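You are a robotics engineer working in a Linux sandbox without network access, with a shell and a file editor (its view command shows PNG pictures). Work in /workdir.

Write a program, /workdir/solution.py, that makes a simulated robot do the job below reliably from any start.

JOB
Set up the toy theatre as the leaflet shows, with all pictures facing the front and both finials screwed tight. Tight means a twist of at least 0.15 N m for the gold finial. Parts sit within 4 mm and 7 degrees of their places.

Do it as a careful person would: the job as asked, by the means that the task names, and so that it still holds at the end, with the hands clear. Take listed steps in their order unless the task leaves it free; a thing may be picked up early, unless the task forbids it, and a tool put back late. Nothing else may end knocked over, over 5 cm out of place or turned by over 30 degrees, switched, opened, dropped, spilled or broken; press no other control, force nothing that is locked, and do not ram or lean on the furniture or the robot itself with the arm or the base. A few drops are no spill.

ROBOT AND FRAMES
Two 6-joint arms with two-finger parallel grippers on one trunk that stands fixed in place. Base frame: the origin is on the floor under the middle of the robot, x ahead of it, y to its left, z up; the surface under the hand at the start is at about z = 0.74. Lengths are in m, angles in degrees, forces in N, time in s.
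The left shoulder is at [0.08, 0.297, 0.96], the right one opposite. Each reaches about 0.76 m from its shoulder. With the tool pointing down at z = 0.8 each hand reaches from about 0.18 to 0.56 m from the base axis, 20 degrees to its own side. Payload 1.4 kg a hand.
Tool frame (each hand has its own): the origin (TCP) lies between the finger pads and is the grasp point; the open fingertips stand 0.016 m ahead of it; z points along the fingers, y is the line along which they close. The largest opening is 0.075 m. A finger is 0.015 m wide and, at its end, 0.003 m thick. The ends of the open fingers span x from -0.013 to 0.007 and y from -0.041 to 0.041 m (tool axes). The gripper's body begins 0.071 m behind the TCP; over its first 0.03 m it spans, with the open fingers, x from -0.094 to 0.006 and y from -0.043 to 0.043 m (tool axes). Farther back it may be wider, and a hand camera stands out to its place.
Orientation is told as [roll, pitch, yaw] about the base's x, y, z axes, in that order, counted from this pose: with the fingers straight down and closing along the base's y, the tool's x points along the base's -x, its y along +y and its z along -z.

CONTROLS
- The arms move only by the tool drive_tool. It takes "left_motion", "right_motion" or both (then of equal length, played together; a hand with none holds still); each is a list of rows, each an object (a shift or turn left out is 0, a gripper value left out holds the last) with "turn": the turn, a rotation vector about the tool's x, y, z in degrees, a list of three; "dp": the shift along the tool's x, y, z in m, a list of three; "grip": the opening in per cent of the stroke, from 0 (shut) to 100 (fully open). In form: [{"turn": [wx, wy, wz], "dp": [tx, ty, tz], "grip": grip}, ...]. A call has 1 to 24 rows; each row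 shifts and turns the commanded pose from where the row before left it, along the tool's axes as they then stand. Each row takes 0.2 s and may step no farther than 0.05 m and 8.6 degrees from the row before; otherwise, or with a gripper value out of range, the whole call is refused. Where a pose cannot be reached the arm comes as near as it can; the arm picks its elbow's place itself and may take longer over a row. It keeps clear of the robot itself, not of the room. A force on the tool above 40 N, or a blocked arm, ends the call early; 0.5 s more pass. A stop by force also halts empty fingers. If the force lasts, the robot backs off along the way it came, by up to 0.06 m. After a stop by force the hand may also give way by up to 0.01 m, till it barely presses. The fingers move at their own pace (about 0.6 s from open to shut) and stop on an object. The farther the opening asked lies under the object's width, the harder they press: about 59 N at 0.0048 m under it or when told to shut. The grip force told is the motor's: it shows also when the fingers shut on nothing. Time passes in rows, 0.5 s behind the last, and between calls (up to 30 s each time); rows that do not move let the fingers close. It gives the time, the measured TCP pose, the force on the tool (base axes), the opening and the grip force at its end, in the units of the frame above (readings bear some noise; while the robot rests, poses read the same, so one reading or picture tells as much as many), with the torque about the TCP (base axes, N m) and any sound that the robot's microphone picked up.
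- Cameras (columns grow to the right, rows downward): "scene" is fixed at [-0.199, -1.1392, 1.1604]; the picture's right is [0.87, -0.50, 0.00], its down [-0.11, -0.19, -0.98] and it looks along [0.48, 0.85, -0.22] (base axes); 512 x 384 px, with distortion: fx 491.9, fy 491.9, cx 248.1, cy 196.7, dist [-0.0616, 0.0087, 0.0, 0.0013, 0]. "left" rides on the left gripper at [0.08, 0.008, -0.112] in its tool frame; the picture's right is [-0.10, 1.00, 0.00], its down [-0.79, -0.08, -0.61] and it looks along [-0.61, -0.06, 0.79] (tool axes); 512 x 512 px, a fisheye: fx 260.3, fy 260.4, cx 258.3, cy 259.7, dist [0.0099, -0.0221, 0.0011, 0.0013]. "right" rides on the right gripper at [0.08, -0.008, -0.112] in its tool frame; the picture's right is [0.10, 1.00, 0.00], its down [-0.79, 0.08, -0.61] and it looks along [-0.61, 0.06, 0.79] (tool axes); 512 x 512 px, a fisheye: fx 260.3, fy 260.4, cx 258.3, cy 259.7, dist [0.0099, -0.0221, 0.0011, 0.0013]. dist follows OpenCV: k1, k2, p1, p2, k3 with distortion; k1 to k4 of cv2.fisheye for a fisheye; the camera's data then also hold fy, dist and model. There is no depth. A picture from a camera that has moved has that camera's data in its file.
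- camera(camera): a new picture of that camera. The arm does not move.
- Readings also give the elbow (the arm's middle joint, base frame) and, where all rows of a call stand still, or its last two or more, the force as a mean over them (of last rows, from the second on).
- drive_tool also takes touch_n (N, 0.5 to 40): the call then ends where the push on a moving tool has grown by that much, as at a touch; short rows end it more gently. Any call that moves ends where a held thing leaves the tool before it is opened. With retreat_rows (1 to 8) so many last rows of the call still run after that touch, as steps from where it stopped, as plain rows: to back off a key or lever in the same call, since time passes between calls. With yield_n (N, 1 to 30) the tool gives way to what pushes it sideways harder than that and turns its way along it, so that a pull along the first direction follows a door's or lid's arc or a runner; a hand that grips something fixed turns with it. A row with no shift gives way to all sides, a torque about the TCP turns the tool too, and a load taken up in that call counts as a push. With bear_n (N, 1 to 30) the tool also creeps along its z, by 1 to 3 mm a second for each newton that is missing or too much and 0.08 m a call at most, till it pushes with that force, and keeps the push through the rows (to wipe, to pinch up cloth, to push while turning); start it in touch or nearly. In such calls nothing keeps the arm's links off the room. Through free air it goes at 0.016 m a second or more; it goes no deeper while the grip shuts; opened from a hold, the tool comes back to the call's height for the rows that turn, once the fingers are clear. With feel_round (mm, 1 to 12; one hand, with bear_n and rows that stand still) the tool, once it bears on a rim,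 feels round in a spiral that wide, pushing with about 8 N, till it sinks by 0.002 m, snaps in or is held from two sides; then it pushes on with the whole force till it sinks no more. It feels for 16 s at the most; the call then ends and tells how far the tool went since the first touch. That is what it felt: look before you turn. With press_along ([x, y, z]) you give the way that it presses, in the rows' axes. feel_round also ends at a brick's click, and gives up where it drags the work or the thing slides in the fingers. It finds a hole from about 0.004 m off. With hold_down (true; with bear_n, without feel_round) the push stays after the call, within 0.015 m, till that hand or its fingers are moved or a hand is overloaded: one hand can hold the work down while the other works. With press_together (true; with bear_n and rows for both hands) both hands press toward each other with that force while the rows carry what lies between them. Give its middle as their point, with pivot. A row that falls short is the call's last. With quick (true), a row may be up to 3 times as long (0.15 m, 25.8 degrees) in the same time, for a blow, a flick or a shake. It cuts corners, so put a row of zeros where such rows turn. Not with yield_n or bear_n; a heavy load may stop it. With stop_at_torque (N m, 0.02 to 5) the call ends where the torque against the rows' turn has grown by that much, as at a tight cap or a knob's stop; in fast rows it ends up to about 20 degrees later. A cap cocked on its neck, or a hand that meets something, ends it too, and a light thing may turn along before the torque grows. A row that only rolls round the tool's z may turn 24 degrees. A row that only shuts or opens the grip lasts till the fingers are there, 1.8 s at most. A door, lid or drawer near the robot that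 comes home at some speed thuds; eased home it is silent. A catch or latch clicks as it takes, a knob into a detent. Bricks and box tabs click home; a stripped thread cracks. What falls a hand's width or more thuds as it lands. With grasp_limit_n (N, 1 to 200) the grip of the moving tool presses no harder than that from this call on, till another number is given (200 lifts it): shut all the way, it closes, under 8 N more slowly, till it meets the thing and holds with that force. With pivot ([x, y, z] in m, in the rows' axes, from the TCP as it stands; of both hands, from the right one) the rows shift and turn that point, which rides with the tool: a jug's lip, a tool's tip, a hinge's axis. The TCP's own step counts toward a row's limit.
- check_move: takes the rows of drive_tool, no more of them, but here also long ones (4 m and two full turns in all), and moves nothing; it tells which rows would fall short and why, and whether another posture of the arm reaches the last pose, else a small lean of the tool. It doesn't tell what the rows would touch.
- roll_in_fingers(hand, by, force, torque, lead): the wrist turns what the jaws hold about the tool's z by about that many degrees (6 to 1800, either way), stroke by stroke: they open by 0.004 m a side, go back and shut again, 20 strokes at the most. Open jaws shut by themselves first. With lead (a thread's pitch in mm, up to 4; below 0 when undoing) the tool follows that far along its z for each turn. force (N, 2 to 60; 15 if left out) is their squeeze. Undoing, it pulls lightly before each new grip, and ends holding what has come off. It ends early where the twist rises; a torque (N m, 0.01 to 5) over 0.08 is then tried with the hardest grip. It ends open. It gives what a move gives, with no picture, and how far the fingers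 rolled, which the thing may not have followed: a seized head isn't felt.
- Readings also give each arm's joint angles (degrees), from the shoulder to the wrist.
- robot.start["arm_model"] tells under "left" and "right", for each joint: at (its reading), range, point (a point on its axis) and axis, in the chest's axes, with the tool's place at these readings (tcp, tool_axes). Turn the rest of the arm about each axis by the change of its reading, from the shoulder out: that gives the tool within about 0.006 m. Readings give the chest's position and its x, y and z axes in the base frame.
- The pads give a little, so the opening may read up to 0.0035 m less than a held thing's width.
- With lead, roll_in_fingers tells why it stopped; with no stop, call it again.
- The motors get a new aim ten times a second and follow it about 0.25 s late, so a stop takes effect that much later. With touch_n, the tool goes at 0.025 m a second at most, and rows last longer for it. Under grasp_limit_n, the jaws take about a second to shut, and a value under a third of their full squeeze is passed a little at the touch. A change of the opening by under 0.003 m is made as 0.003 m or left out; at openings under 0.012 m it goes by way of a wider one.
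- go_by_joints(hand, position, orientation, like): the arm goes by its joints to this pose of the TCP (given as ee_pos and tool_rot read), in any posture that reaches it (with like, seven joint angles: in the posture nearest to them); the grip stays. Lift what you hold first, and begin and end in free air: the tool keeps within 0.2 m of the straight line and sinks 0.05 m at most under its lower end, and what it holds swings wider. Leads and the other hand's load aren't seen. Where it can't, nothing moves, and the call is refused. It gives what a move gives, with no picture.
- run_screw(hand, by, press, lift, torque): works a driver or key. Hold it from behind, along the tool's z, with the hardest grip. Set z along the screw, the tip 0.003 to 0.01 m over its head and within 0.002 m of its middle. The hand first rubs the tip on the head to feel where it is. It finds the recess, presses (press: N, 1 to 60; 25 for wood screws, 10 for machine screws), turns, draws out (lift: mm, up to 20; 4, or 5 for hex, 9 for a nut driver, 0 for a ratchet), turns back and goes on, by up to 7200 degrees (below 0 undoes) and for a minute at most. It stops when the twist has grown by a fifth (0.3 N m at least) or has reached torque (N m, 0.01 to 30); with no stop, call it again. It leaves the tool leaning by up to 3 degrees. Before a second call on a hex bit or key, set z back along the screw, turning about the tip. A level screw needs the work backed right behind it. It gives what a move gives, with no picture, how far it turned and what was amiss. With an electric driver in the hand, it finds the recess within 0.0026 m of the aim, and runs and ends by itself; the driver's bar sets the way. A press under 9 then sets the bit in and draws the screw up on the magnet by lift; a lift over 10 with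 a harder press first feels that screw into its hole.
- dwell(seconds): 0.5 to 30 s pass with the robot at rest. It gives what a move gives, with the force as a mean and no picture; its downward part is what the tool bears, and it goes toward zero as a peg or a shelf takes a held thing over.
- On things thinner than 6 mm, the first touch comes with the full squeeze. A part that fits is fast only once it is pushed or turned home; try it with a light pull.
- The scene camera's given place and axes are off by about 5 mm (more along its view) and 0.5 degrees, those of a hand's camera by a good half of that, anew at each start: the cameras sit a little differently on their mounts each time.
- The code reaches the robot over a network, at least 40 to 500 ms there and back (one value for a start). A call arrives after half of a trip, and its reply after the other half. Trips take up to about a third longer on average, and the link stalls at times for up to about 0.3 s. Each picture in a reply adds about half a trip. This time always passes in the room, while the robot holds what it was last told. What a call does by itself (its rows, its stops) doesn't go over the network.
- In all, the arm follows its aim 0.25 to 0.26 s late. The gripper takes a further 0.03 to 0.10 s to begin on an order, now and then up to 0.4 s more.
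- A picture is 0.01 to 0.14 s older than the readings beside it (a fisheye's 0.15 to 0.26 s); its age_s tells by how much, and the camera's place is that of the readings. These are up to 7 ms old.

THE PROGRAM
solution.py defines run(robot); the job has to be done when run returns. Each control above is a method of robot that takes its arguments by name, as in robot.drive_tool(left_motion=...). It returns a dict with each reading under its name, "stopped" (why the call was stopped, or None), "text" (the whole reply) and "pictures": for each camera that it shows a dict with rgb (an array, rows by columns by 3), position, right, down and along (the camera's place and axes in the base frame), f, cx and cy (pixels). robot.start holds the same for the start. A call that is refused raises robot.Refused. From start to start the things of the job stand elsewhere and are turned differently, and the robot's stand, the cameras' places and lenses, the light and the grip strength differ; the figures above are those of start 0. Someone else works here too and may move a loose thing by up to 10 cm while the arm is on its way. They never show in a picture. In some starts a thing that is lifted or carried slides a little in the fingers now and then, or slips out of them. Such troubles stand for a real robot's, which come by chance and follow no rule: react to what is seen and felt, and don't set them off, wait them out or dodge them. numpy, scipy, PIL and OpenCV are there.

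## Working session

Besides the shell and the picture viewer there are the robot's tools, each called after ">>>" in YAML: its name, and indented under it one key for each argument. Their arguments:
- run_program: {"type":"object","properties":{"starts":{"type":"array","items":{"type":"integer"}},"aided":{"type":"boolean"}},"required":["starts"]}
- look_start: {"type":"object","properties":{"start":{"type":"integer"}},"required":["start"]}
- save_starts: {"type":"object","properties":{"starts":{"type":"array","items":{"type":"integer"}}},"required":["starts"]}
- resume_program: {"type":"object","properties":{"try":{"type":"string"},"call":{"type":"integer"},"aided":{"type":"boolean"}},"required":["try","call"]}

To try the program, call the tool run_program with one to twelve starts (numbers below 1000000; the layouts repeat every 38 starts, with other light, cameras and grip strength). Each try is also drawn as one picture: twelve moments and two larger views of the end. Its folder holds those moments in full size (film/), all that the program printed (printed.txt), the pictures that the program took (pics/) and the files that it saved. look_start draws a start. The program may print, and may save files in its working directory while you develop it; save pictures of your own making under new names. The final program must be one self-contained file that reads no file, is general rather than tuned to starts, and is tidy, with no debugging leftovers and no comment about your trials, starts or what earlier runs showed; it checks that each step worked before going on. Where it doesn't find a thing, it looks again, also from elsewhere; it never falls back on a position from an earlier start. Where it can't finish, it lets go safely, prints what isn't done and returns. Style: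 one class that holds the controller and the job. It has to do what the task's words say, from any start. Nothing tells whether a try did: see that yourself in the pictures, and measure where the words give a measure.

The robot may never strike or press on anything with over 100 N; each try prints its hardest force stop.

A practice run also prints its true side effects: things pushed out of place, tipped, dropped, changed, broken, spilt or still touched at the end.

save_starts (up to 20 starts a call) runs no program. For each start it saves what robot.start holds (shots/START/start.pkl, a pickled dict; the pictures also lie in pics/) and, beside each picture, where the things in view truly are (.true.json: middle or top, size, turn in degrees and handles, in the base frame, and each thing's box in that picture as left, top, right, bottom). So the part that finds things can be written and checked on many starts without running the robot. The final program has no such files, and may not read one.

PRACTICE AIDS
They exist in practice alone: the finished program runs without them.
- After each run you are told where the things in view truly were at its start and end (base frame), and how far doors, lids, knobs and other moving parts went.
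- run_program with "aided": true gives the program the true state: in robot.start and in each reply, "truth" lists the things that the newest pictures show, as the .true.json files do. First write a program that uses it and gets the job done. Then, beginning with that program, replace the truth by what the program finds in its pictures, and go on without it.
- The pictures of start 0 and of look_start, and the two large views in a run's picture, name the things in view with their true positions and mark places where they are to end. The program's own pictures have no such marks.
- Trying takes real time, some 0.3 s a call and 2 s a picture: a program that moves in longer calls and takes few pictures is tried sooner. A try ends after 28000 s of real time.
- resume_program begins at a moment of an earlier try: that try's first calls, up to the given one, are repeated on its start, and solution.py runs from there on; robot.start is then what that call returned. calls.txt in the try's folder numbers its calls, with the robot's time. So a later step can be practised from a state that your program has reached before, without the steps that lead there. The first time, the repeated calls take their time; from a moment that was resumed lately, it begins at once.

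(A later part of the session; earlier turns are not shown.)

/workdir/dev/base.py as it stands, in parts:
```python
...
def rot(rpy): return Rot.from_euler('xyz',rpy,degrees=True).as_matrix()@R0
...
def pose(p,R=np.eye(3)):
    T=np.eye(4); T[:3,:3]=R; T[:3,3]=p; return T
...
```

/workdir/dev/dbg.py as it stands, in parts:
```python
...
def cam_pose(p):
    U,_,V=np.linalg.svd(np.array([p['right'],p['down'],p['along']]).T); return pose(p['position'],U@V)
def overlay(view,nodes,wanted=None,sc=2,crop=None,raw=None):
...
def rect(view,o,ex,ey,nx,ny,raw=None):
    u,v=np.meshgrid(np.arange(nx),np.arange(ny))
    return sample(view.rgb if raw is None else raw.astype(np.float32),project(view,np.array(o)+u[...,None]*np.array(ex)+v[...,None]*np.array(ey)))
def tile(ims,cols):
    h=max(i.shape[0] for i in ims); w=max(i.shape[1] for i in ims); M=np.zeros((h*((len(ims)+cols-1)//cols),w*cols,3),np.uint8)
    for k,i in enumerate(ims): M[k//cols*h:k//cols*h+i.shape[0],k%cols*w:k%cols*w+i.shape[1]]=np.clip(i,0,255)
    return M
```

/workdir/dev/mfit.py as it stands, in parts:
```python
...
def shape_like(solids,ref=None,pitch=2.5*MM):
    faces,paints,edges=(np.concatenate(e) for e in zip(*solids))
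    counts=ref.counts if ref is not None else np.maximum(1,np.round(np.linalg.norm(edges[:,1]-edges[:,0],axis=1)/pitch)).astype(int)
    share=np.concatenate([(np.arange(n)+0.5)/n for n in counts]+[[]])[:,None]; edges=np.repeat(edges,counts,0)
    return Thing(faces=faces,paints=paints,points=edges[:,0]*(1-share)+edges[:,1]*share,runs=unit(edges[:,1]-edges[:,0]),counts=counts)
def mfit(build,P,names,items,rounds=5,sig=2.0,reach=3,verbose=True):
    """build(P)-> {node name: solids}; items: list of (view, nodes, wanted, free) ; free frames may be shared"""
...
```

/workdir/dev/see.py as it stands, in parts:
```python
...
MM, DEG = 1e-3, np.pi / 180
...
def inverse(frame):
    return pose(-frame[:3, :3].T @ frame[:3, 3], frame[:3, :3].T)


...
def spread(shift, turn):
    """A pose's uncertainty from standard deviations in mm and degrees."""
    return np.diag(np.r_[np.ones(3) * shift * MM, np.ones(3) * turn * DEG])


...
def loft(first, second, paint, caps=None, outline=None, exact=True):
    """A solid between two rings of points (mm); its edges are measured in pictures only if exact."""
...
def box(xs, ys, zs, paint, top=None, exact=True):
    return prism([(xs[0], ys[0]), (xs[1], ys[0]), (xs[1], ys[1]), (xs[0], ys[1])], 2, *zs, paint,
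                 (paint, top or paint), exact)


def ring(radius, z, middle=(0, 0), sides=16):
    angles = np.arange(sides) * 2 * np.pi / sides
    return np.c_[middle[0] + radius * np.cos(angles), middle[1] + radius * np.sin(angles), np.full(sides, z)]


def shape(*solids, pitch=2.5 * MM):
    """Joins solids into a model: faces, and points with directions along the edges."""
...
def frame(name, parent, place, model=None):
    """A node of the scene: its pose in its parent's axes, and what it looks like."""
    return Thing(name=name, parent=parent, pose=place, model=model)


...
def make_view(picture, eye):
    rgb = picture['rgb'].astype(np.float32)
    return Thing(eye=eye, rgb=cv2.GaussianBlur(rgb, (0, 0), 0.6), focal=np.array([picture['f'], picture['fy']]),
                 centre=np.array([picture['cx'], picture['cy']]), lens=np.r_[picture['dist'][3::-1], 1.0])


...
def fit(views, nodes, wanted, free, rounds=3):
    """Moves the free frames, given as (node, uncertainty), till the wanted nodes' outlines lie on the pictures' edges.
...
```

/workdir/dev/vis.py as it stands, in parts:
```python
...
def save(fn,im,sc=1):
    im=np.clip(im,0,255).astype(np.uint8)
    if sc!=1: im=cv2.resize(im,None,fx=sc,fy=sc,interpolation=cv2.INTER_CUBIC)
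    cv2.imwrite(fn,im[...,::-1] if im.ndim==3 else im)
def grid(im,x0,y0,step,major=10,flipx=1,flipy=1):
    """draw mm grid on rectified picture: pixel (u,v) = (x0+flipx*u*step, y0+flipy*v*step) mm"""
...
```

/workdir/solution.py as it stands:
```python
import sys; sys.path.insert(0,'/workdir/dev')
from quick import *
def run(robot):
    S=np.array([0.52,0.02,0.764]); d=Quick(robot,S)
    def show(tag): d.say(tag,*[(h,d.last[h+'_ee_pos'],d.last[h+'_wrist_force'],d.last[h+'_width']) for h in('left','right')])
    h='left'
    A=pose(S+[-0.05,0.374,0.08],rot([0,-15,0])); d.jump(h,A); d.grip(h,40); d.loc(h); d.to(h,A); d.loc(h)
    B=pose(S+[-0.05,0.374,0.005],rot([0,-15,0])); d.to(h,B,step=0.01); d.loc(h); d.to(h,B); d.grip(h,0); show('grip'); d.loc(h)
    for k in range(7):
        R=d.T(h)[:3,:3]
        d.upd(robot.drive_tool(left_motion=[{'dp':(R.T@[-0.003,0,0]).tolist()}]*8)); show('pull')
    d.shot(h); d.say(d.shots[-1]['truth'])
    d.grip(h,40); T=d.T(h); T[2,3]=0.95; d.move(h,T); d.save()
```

>>> run_program:
  starts: [0]

```text
start 0: the program ran to its end; ended at 29 s after 20 calls; force stops 0; side effects: none; picture: runs/010_start0/film.png
truly, at the start (base frame, m): flower bank cutout middle [0.383, 0.27, 0.765], turned -90.0 degrees; creature cutout middle [0.437, 0.269, 0.796], turned -90.0 degrees; oak tree cutout middle [0.493, 0.32, 0.804], turned -90.0 degrees; pine tree cutout middle [0.493, 0.22, 0.8], turned -90.0 degrees; tower cutout middle [0.49, -0.265, 0.81], turned -90.0 degrees; mountain cutout middle [0.551, 0.27, 0.791], turned -90.0 degrees; night sky cutout middle [0.609, 0.27, 0.815], turned -90.0 degrees; left curtain post middle [0.644, -0.363, 0.752], turned 99.0 degrees; right curtain post middle [0.399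, -0.337, 0.754], turned 103.0 degrees; theatre arch middle [0.495, -0.15, 0.774], turned -180.0 degrees; gold finial middle [0.399, -0.111, 0.759], turned -3.0 degrees; gold finial middle [0.4, -0.295, 0.759], turned -90.0 degrees; theatre parts board middle [0.495, 0.02, 0.752], turned -90.0 degrees; theatre stage middle [0.52, 0.02, 0.755], turned -90.0 degrees; folded red t-shirt middle [0.65, -0.515, 0.771], turned -89.0 degrees; folded red t-shirt middle [0.66, -0.511, 0.75], turned -91.0 degrees
truly, at the end (base frame, m): flower bank cutout middle [0.252, 0.247, 0.765], turned -79.0 degrees; creature cutout middle [0.305, 0.256, 0.796], turned -79.0 degrees; oak tree cutout middle [0.35, 0.318, 0.804], turned -79.0 degrees; pine tree cutout middle [0.369, 0.219, 0.8], turned -79.0 degrees; tower cutout middle [0.46, -0.257, 0.81], turned -79.0 degrees; mountain cutout middle [0.417, 0.28, 0.791], turned -79.0 degrees; night sky cutout middle [0.474, 0.291, 0.815], turned -79.0 degrees; left curtain post middle [0.642, -0.356, 0.748], turned 102.0 degrees; right curtain post middle [0.385, -0.346, 0.754], turned 114.0 degrees; theatre arch middle [0.443, -0.144, 0.774], turned -169.0 degrees; gold finial middle [0.341, -0.124, 0.759], turned 8.0 degrees; gold finial middle [0.378, -0.304, 0.759], turned -79.0 degrees; theatre parts board middle [0.41, 0.024, 0.752], turned -79.0 degrees; theatre stage middle [0.434, 0.028, 0.755], turned -79.0 degrees; folded red t-shirt middle [0.65, -0.515, 0.771], turned -89.0 degrees; folded red t-shirt middle [0.66, -0.511, 0.75], turned -91.0 degrees
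```

```bash
cd /workdir
python - <<'E'
import sys; sys.path.insert(0,'dev')
from dbg import *
sh=pickle.load(open('runs/006_start23/shots.pkl','rb'))
for i,s in enumerate(sh): print(i,s['cam'],s['tag'],s['read']['left_ee_pos'],s['read']['left_tool_rot'],s['read']['left_width'],s['read']['right_ee_pos'],s['read']['right_tool_rot'],s['read']['right_width'])
save('tmp/a.png',tile([255*(s['pic']['rgb']/255)**0.55 for s in sh[:1]+sh[3:]][:8],4))
E
```

```text
0 right shut [0.2509, 0.4218, 0.9803] [0.5, 0.3, -0.1] 0.075 [0.2506, -0.0295, 0.8515] [0.0, -0.4, 89.9] 0.0
1 right low [0.2509, 0.4218, 0.9803] [0.5, 0.3, -0.1] 0.075 [0.2498, -0.0305, 0.7703] [-0.2, 0.0, 89.9] 0.0
2 scene  [0.2508, 0.4219, 0.9803] [0.5, 0.3, -0.1] 0.075 [0.3072, -0.0357, 0.7738] [4.6, 0.6, 90.1] 0.0
3 left grip_side [0.3036, 0.0596, 1.0201] [-0.3, -61.9, -89.4] 0.075 [0.2992, -0.1001, 0.8987] [-0.2, 0.4, 0.1] 0.0747
4 left grip_back [0.3035, 0.0596, 1.0201] [-0.3, -61.9, -89.4] 0.075 [0.2999, -0.0995, 0.8991] [-0.3, 0.0, -79.5] 0.0747
5 right open [0.3035, 0.0596, 1.0201] [-0.3, -61.9, -89.4] 0.075 [0.2999, -0.0995, 0.8991] [-0.3, 0.0, -79.5] 0.0747
6 left grip_back_shut [0.3035, 0.0596, 1.0201] [-0.3, -61.9, -89.4] 0.075 [0.299, -0.1001, 0.8996] [-0.3, -0.1, -79.9] 0.0
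7 right shut [0.3035, 0.0596, 1.0201] [-0.3, -61.9, -89.4] 0.075 [0.299, -0.1001, 0.8996] [-0.3, -0.1, -79.9] 0.0
8 left grip_front_shut [0.3034, 0.0596, 1.02] [-0.3, -61.9, -89.4] 0.075 [0.3005, -0.1014, 0.9004] [-0.2, -0.2, 89.5] 0.0
9 left grip_front [0.3033, 0.0596, 1.02] [-0.3, -61.9, -89.4] 0.075 [0.3006, -0.1005, 0.9003] [-0.1, -0.1, 89.8] 0.0745
10 scene  [0.3033, 0.0596, 1.02] [-0.3, -61.9, -89.4] 0.075 [0.3006, -0.1005, 0.9003] [-0.1, -0.1, 89.8] 0.0745
```

View /workdir/tmp/a.png

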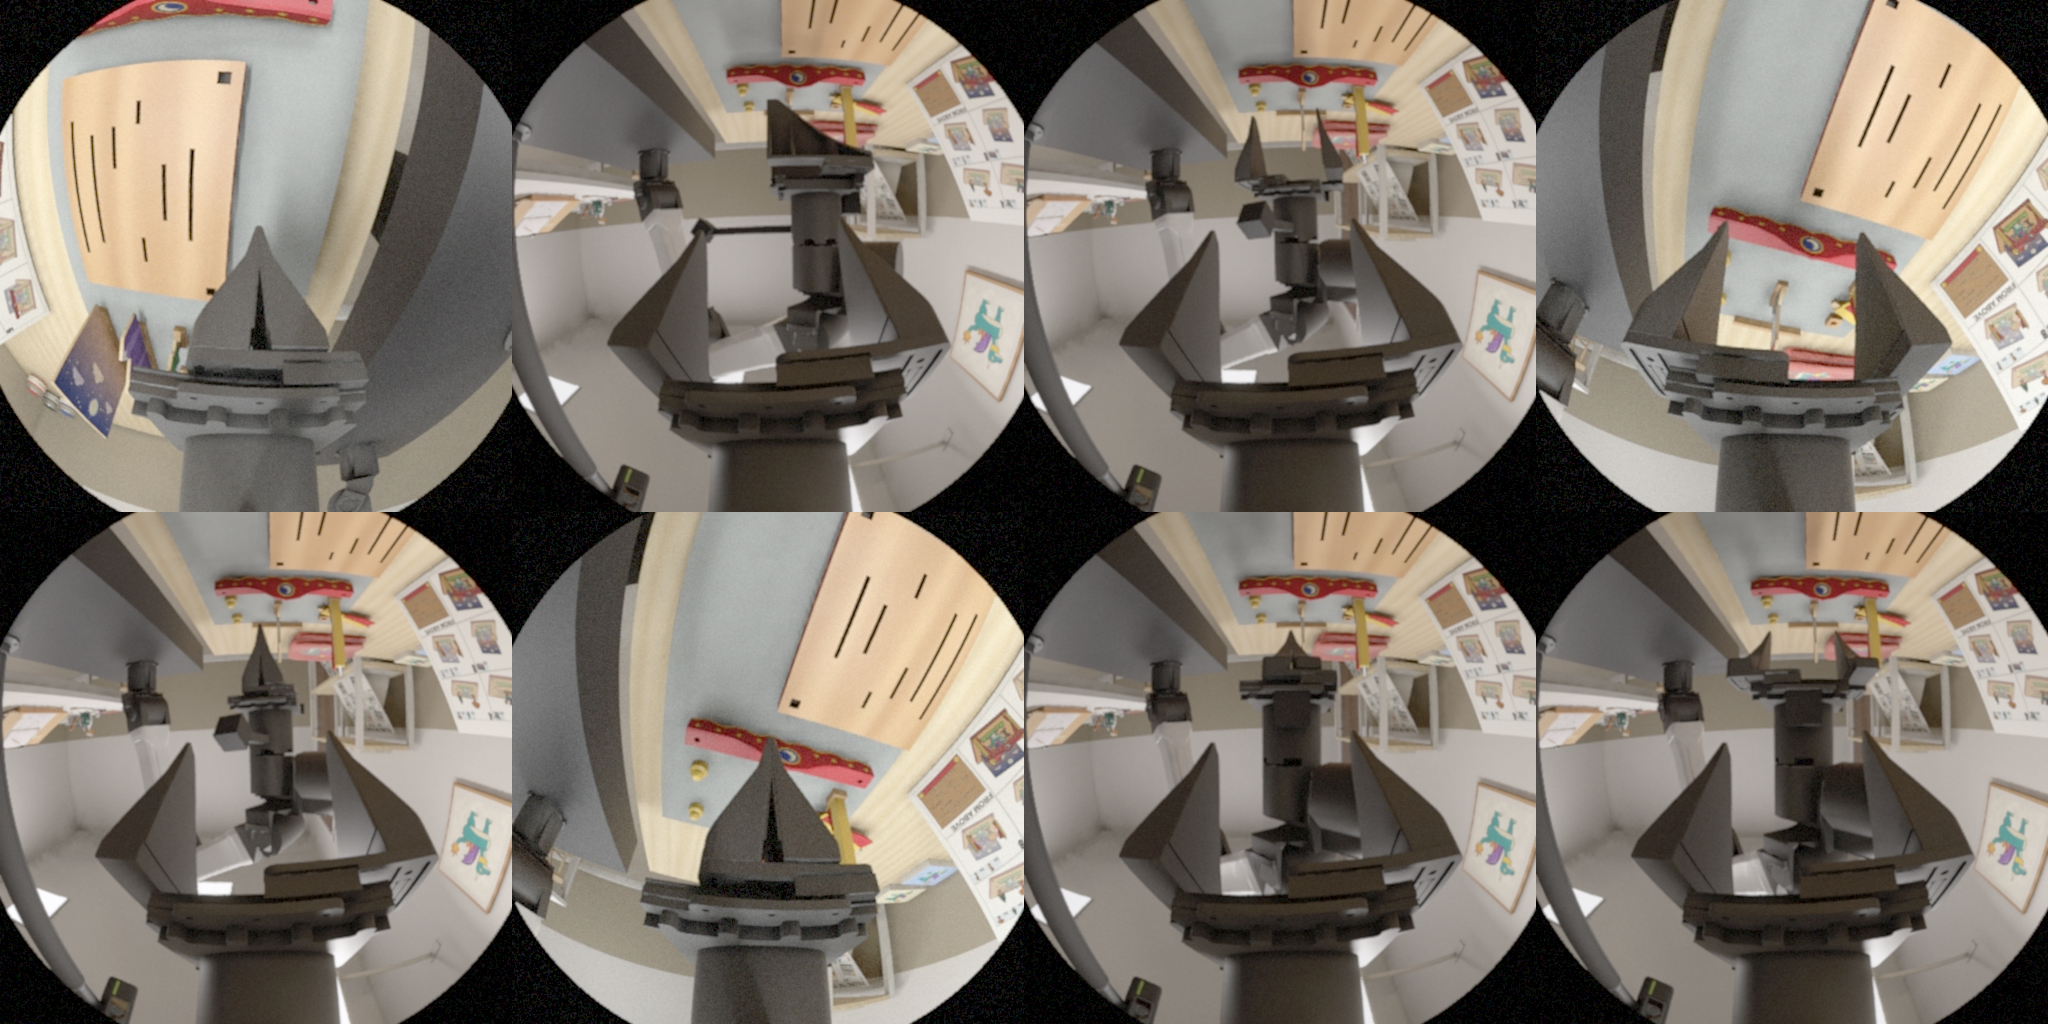

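```bash
cd /workdir && python - <<'E'
import sys; sys.path.insert(0,'dev')
from dbg import *
from base import rot
sh=pickle.load(open('runs/006_start23/shots.pkl','rb'))
def R(i,ax,off,st=0.4,lo=-130,hi=110):
    s=sh[i]; T=pose(s['read']['right_ee_pos'],rot(s['read']['right_tool_rot'])); v=make_view(s['pic'],frame('e',None,inverse(T)@cam_pose(s['pic'])))
    print(i,v.eye.pose[:3,3])
    e=np.eye(3)[ax]; o=np.eye(3)[1-ax]*off
    im=rect(v,(o+e*lo+Z*-290)*MM,e*st*MM,Z*st*MM,int((hi-lo)/st),int(330/st),s['pic']['rgb'])
    return grid(255*(np.maximum(im,0)/255)**0.5,lo,-290,st,10)
save('tmp/a.png',tile([R(3,0,0),R(4,1,0,lo=-120,hi=120),R(6,1,0,lo=-120,hi=120)],3))
E
```

```text
3 [-0.01  0.3  -0.11]
4 [ 0.29  0.06 -0.1 ]
6 [ 0.29  0.06 -0.1 ]
```

View /workdir/tmp/a.png

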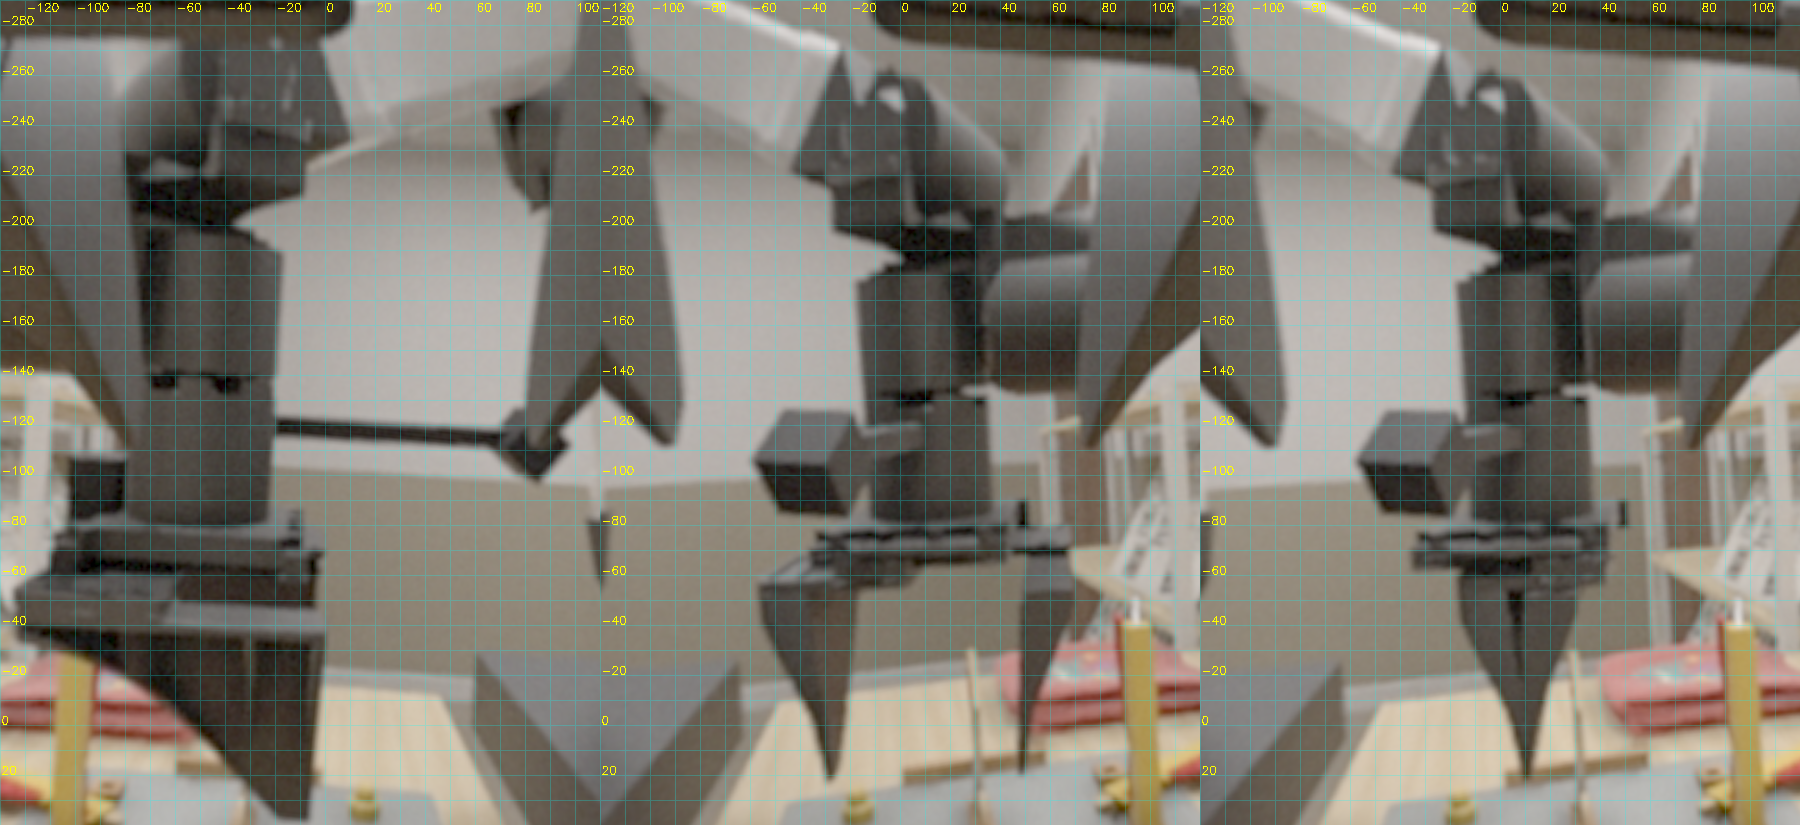

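```bash
cd /workdir
cat > tmp/m9.py <<'E'
import sys; sys.path.insert(0,'dev')
from mfit import *
from kit import *
from base import rot
P=dict(i0=0,i1=0.3,i2=1.2,i3=2.2,i4=3,o0=2,o1=7.5,o2=15,o3=22,o4=24,b0=-5,b1=-19,b2=-42,b3=-68,b4=-94,f0=6,f1=6.3,f2=6.6,f3=7,f4=7,zt=16)
def finger(P,s):
    zs=[P['zt'],1,-20,-38,-48]
    R=[np.array([(P[f'f{k}'],P[f'i{k}'],z),(P[f'f{k}'],P[f'o{k}'],z),(P[f'b{k}'],P[f'o{k}'],z),(P[f'b{k}'],P[f'i{k}'],z)])*(1,s,1) for k,z in enumerate(zs)]
    return [loft(a,b,'hand') for a,b in zip(R,R[1:])]+[loft(R[-1],R[-1]-(0,0,12),'hand',exact=False)]
def build(P): return dict(a=finger(P,1),b=finger(P,-1))
M={k:shape_like(v) for k,v in build(P).items()}
palm=shape(box((-94,7),(-43,43),(-80,-57),'hand',exact=False),loft(ring(29,-80,(-44,0)),ring(29,-200,(-44,0)),'hand',exact=False))
items=[];mounts=[]
def add(p,rd,h):
    T=pose(rd[h+'_ee_pos'],rot(rd[h+'_tool_rot'])); eye=frame('e',None,inverse(T)@cam_pose(p)); w=rd[h+'_width']/2; mounts.append((h,eye.pose.copy(),eye))
    N=[frame('a',None,pose([0,w,0]),M['a']),frame('b',None,pose([0,-w,0]),M['b']),frame('p',None,pose(),palm)]
    v=make_view(p,eye); r=fit([v],N,N[:2],[(eye,spread(3,0.3))]); items.append((v,N,N[:2],[(eye,spread(1,0.05))]))
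for k in range(0,38,2):
    s=pickle.load(open(f'shots/{k}/start.pkl','rb'))
    for h in('left','right'): add(s['pictures'][h],s,h)
P=mfit(build,P,[n for n in P if n not in('i0','f0','zt')],items,5)
for h in('left','right'):
    D=np.array([e.pose[:3,3]-T[:3,3] for g,T,e in mounts if g==h])*1e3; print(h,D.mean(0),D.std(0)); print(np.mean([T for g,T,e in mounts if g==h],0).round(4).tolist(),np.std([T[:3,3] for g,T,e in mounts if g==h],0))
save('tmp/a.png',tile([overlay(items[k][0],items[k][1],sc=2.2,crop=(70,200,450,400),raw=255*(items[k][0].rgb.clip(0)/255)**0.6) for k in(0,1,2,3,8,11)],2))
E
python tmp/m9.py; python - <<'E'
import json,glob,collections
S=collections.defaultdict(set)
for f in glob.glob('/workdir/shots/*/pics/*.true.json'):
    for t in json.load(open(f))['things']: S[t['name']].add(tuple(t['size']))
for k,v in S.items(): print(k,v)
E
```

```text
rms 0.278 i1=0.34 i2=2.08 i3=3.49(±1.6) i4=3.00(±2.0) o0=3.36 o1=8.30 o2=10.88(±0.3) o3=21.08(±0.5) o4=23.66(±0.6) b0=-4.80(±0.3) b1=-19.64(±0.4) b2=-40.34(±0.4) b3=-67.75(±2.0) b4=-94.00(±2.0) f1=2.47(±0.3) f2=6.44(±0.3) f3=4.36(±0.4) f4=5.49(±0.5)
left [-0.71  0.95  0.24] [2.43 1.15 2.22]
[[-0.0973, -0.7872, -0.609, 0.0802], [0.9953, -0.077, -0.0594, 0.0079], [-0.0001, -0.6119, 0.791, -0.1121], [0.0, 0.0, 0.0, 1.0]] [0. 0. 0.]
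right [-0.45 -0.14 -0.02] [2.8  1.61 3.75]
[[0.0976, -0.7873, -0.6088, 0.0799], [0.9952, 0.0771, 0.0598, -0.008], [-0.0002, -0.6117, 0.7911, -0.1112], [0.0, 0.0, 0.0, 1.0]] [0. 0. 0.]
flower bank cutout {(0.14, 0.004, 0.037)}
creature cutout {(0.093, 0.004, 0.099)}
oak tree cutout {(0.069, 0.004, 0.115)}
pine tree cutout {(0.045, 0.004, 0.107)}
tower cutout {(0.054, 0.004, 0.127)}
mountain cutout {(0.18, 0.004, 0.09)}
night sky cutout {(0.184, 0.004, 0.138)}
left curtain post {(0.042, 0.016, 0.165)}
right curtain post {(0.042, 0.016, 0.165)}
theatre arch {(0.228, 0.024, 0.049)}
gold finial {(0.024, 0.024, 0.026)}
theatre parts board {(0.76, 0.3, 0.024)}
theatre stage {(0.228, 0.168, 0.018)}
folded red t-shirt {(0.189, 0.229, 0.021)}
theatre leaflet {(0.42, 0.193, 0.265)}
```

View /workdir/tmp/a.png

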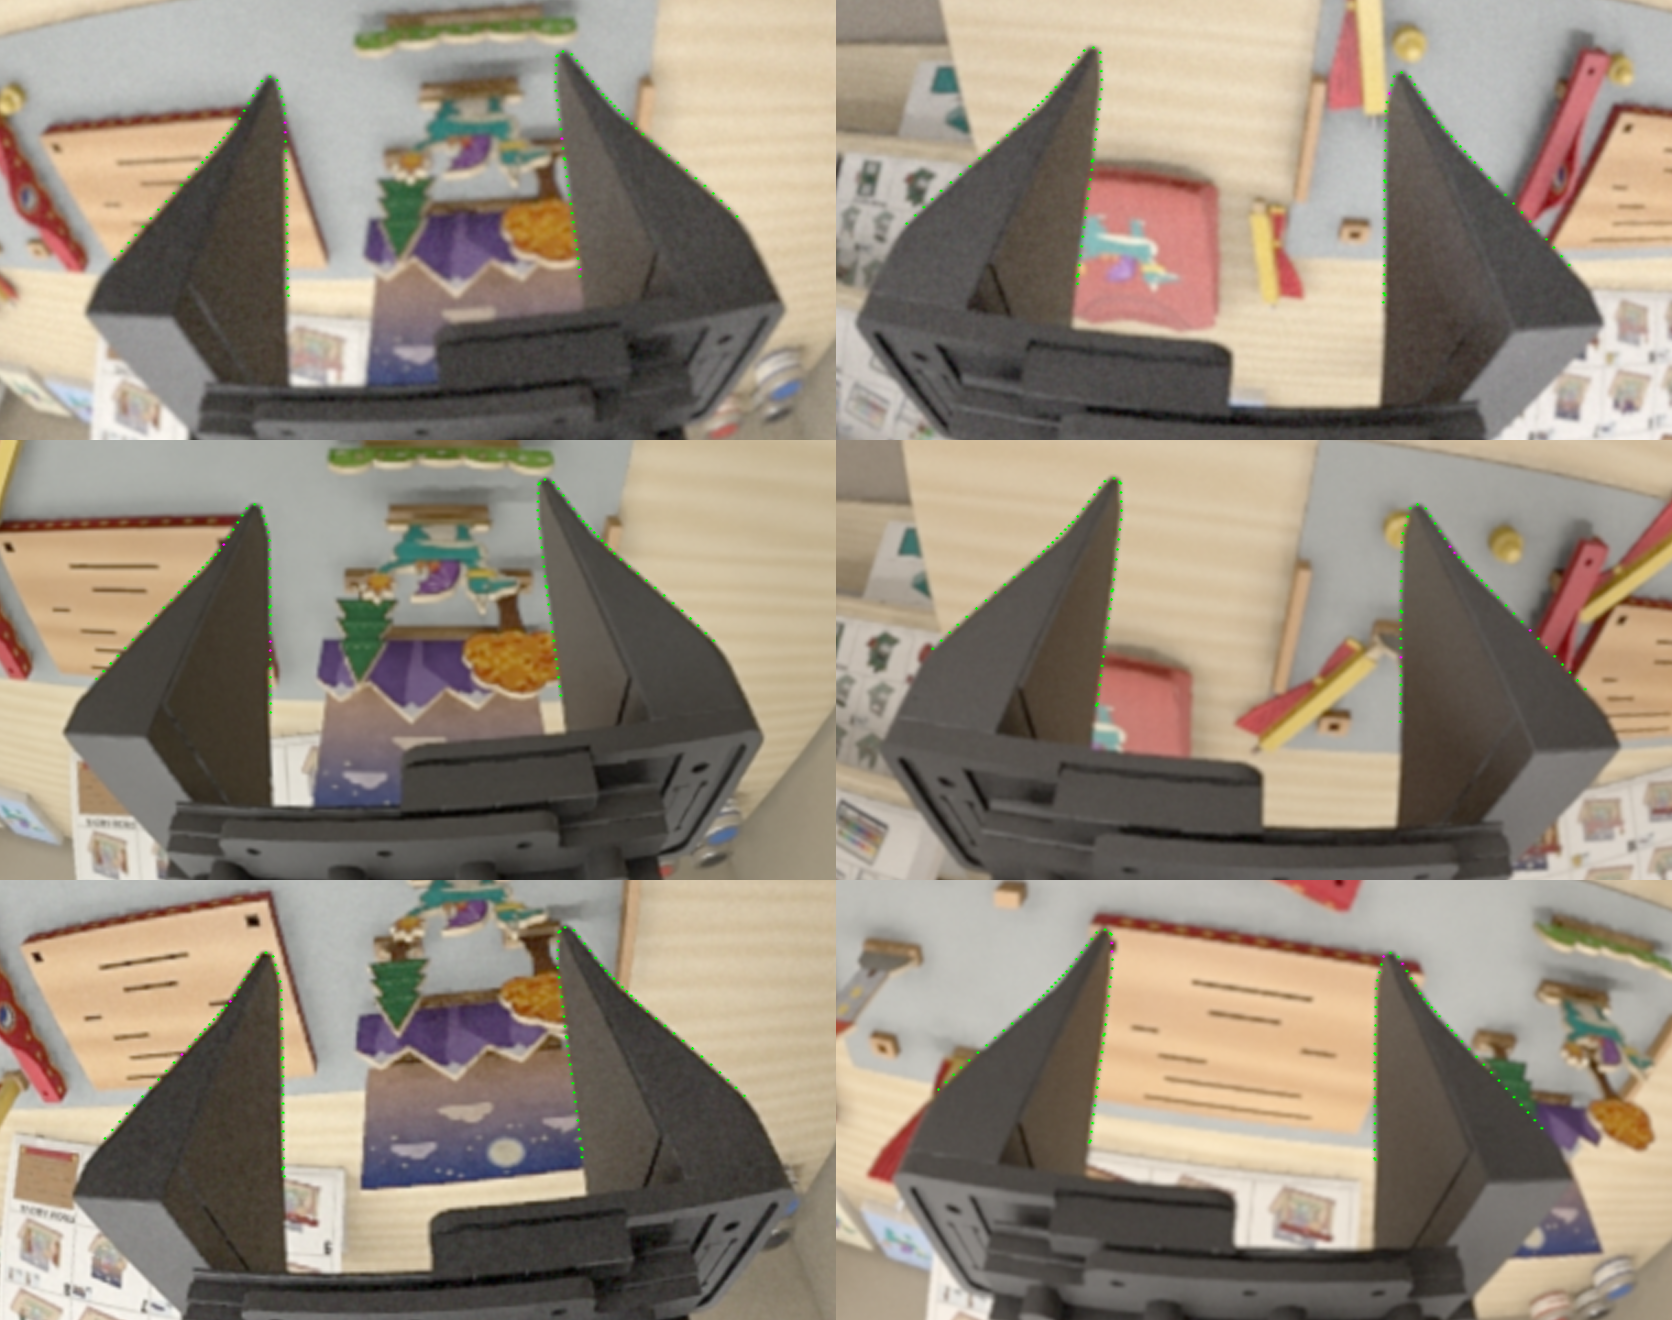

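```bash
cd /workdir && python - <<'E'
s=open('tmp/m9.py').read()
s=s.replace("def add(p,rd,h):\n    T=pose(rd[h+'_ee_pos'],rot(rd[h+'_tool_rot'])); eye=frame('e',None,inverse(T)@cam_pose(p));","def add(p,rd,h,eye=None):\n    T=pose(rd[h+'_ee_pos'],rot(rd[h+'_tool_rot'])); new=eye is None; eye=eye or frame('e',None,inverse(T)@cam_pose(p));")
s=s.replace("r=fit([v],N,N[:2],[(eye,spread(3,0.3))]); items.append((v,N,N[:2],[(eye,spread(1,0.05))]))","r=new and fit([v],N,N[:2],[(eye,spread(3,0.3))]); items.append((v,N,N[:2],[(eye,spread(1,0.05))])); return eye")
s=s.replace("P=mfit(build,P,[n for n in P if n not in('i0','f0','zt')],items,5)","""sh=pickle.load(open('runs/006_start23/shots.pkl','rb')); e=add(sh[5]['pic'],sh[5]['read'],'right')
for i in (0,1,7,0,1,7): add(sh[i]['pic'],sh[i]['read'],'right',e)
P=mfit(build,P,[n for n in P if n not in('i0','zt') and n[0]!='f'],items,6)""").replace("f0=6,f1=6.3,f2=6.6,f3=7,f4=7","f0=6,f1=6,f2=6,f3=6,f4=6").replace("(0,1,2,3,8,11)","(-1,-2,-3,-7)")
open('tmp/m9.py','w').write(s)
E
python tmp/m9.py | cut -c1-400
```

```text
rms 0.335 i1=-0.31 i2=1.29 i3=4.88(±1.1) i4=3.00(±2.0) o0=2.78 o1=4.80 o2=10.62 o3=18.59 o4=22.43 b0=-5.40(±0.3) b1=-17.43(±0.3) b2=-37.64(±0.4) b3=-67.60(±2.0) b4=-94.00(±2.0)
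left [-1.33  0.8   0.51] [2.39 1.12 2.17]
[[-0.0973, -0.7872, -0.609, 0.0802], [0.9953, -0.077, -0.0594, 0.0079], [-0.0001, -0.6119, 0.791, -0.1121], [0.0, 0.0, 0.0, 1.0]] [0. 0. 0.]
right [-1.42 -0.01  0.44] [2.44 1.36 3.27]
[[0.0969, -0.7876, -0.6085, 0.08], [0.9953, 0.0762, 0.0599, -0.0079], [-0.0008, -0.6114, 0.7913, -0.1103], [0.0, 0.0, 0.0, 1.0]] [0. 0. 0.]
```

View /workdir/tmp/a.png

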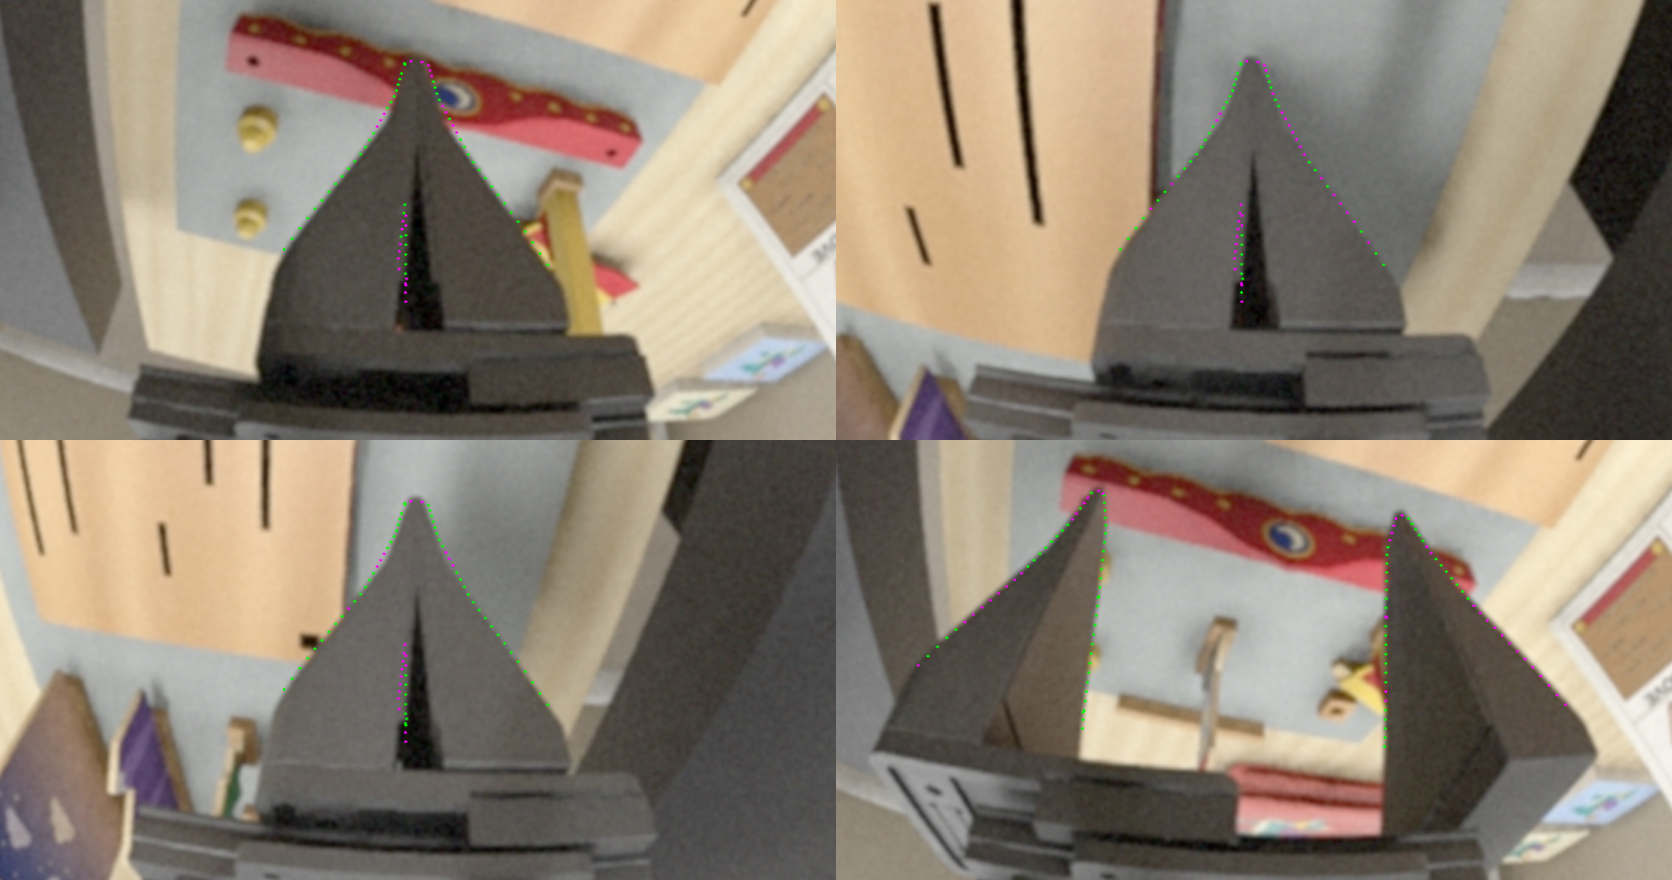

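```bash
cd /workdir && python - <<'E'
s=open('tmp/m9.py').read()
import re
s=re.sub(r"P=dict\(.*\n","P=dict(i0=0,i1=0,i2=0,i3=0.8,i4=2,i5=3,o0=2.5,o1=4,o2=6,o3=11,o4=17,o5=23,b0=-5,b1=-14,b2=-23,b3=-39,b4=-62,b5=-94,f0=6,f1=6,f2=6,f3=6,f4=6,f5=6,zt=16)\n",s,1)
s=s.replace("[P['zt'],1,-20,-38,-48]","[P['zt'],5,-6,-20,-34,-48]").replace("n not in('i0','zt') and n[0]!='f'","n not in('i0','i1','i2','i3','i4','i5','zt') and n[0]!='f'").replace("spread(1,0.05)","spread(2,0.2)")
open('tmp/m9.py','w').write(s)
E
python tmp/m9.py | cut -c1-400
```

```text
rms 0.286 o0=2.52 o1=4.70 o2=6.22 o3=10.98 o4=17.05 o5=22.69 b0=-5.03(±0.3) b1=-15.44 b2=-23.13 b3=-34.93 b4=-58.03(±1.6) b5=-94.00(±2.0)
left [-0.91  0.84  0.58] [2.48 1.24 2.15]
[[-0.0973, -0.7872, -0.609, 0.0802], [0.9953, -0.077, -0.0594, 0.0079], [-0.0001, -0.6119, 0.791, -0.1121], [0.0, 0.0, 0.0, 1.0]] [0. 0. 0.]
right [-0.86 -0.31  0.88] [2.35 1.42 3.38]
[[0.097, -0.7872, -0.6091, 0.0795], [0.9953, 0.0763, 0.0599, -0.0079], [-0.0007, -0.612, 0.7908, -0.1106], [0.0, 0.0, 0.0, 1.0]] [0. 0. 0.]<stdin>:3: DeprecationWarning: 'count' is passed as positional argument
```

```bash
cd /workdir
python - <<'E'
import json,glob,numpy as np
for k in range(38):
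    T={};F=[];Sh=[]
    for f in glob.glob(f'/workdir/shots/{k}/pics/*.true.json'):
        for t in json.load(open(f))['things']:
            T.setdefault(t['name'],t)
            if t['name']=='gold finial' and t['centre'] not in F: F.append(t['centre'])
    b=T['tower cutout']['centre']; s=np.array([b[0]+.03,b[1]+.285,0])
    r=lambda c:np.round((np.array(c)-s)*1e3).astype(int).tolist()
    l=T.get('theatre leaflet'); t=T.get('folded red t-shirt')
    print(k,l and (r(l['centre']),l['yaw'],l['tilt']),t and r(t['centre']),[r(c)[:2] for c in F])
E
python - <<'E'
import pickle
s=pickle.load(open('/workdir/shots/3/start.pkl','rb')); print([k for k in s]); print({k:v for k,v in s['pictures']['left'].items() if k!='rgb'}); print(s['chest position'])
E
```

```text
0 None [130, -535, 771] [[-121, -131], [-120, -315]]
1 None None [[-105, -247], [-120, -315]]
2 None [130, -535, 771] [[-120, -235], [-120, -315]]
3 None [130, -534, 771] [[-120, -235], [-120, -315]]
4 None None [[-147, -181], [-133, -297]]
5 None None [[-120, -235], [-120, -315]]
6 None [130, -535, 771] [[-120, -235], [-120, -315]]
7 ([273, -84, 873], -93.0, 0) None [[-103, -229], [-118, -282]]
8 None None [[-120, -235], [-131, -330]]
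9 None [130, -534, 771] [[-120, -235], [-120, -315]]
10 None None [[-120, -235], [-128, -294]]
11 None [130, -534, 771] [[-102, -210], [-92, -270]]
12 None [130, -534, 771] [[-120, -235], [-120, -315]]
13 None [130, -535, 771] [[-126, -222], [-120, -315]]
14 None None [[-105, -241], [-96, -285]]
15 None None [[-125, -235], [-111, -313]]
16 None [130, -535, 771] [[-84, -217], [-102, -292]]
17 None None [[-120, -235], [-129, -324]]
18 None None [[-120, -235], [-117, -302]]
19 None None [[-139, -221], [-153, -310]]
20 None None [[-120, -235], [-120, -315]]
21 None [130, -534, 771] [[-120, -235], [-120, -315]]
22 None None [[-120, -235], [-120, -315]]
23 ([301, 6, 873], -95.0, 0) None [[-120, -235], [-116, -324]]
24 None [130, -535, 771] [[-133, -245], [-120, -315]]
25 None None [[-120, -235], [-114, -302]]
26 None [130, -535, 771] [[-120, -235], [-127, -327]]
27 None [130, -534, 771] [[-120, -235], [-107, -286]]
28 None None [[-120, -235], [-115, -287]]
29 None None [[-102, -213], [-120, -315]]
30 None [130, -534, 771] [[-105, -212], [-116, -286]]
31 None None [[-118, -220], [-120, -315]]
32 ([293, 40, 873], -81.0, 0) None [[-120, -235], [-120, -315]]
33 None [130, -535, 771] [[-120, -235], [-120, -315]]
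34 None None [[-120, -171], [-112, -275]]
35 None [130, -534, 771] [[-120, -235], [-120, -315]]
36 None None [[-120, -235], [-120, -315]]
37 None [130, -534, 771] [[-111, -245], [-111, -333]]
['stopped', 'text', 'time', 'left_ee_pos', 'left_tool_rot', 'left_wrist_force', 'left_ft_torque', 'left_width', 'left_grip_force', 'left_joint angles', 'left_elbow', 'right_ee_pos', 'right_tool_rot', 'right_wrist_force', 'right_ft_torque', 'right_width', 'right_grip_force', 'right_joint angles', 'right_elbow', 'chest position', 'chest axes', 'pictures', 'arm_model']
{'position': array([0.2437, 0.236 , 1.1225]), 'right': array([0.0973, 0.9953, 0.0022]), 'down': array([ 0.7855, -0.0781,  0.614 ]), 'along': array([ 0.6112, -0.0581, -0.7893]), 'f': 260.3, 'cx': 258.3, 'cy': 259.7, 'fy': 260.4, 'dist': array([ 0.0099, -0.0221,  0.0011,  0.0013]), 'model': 'fisheye', 'age_s': 0.249}
[-0.0, -0.0, 0.9598]
```

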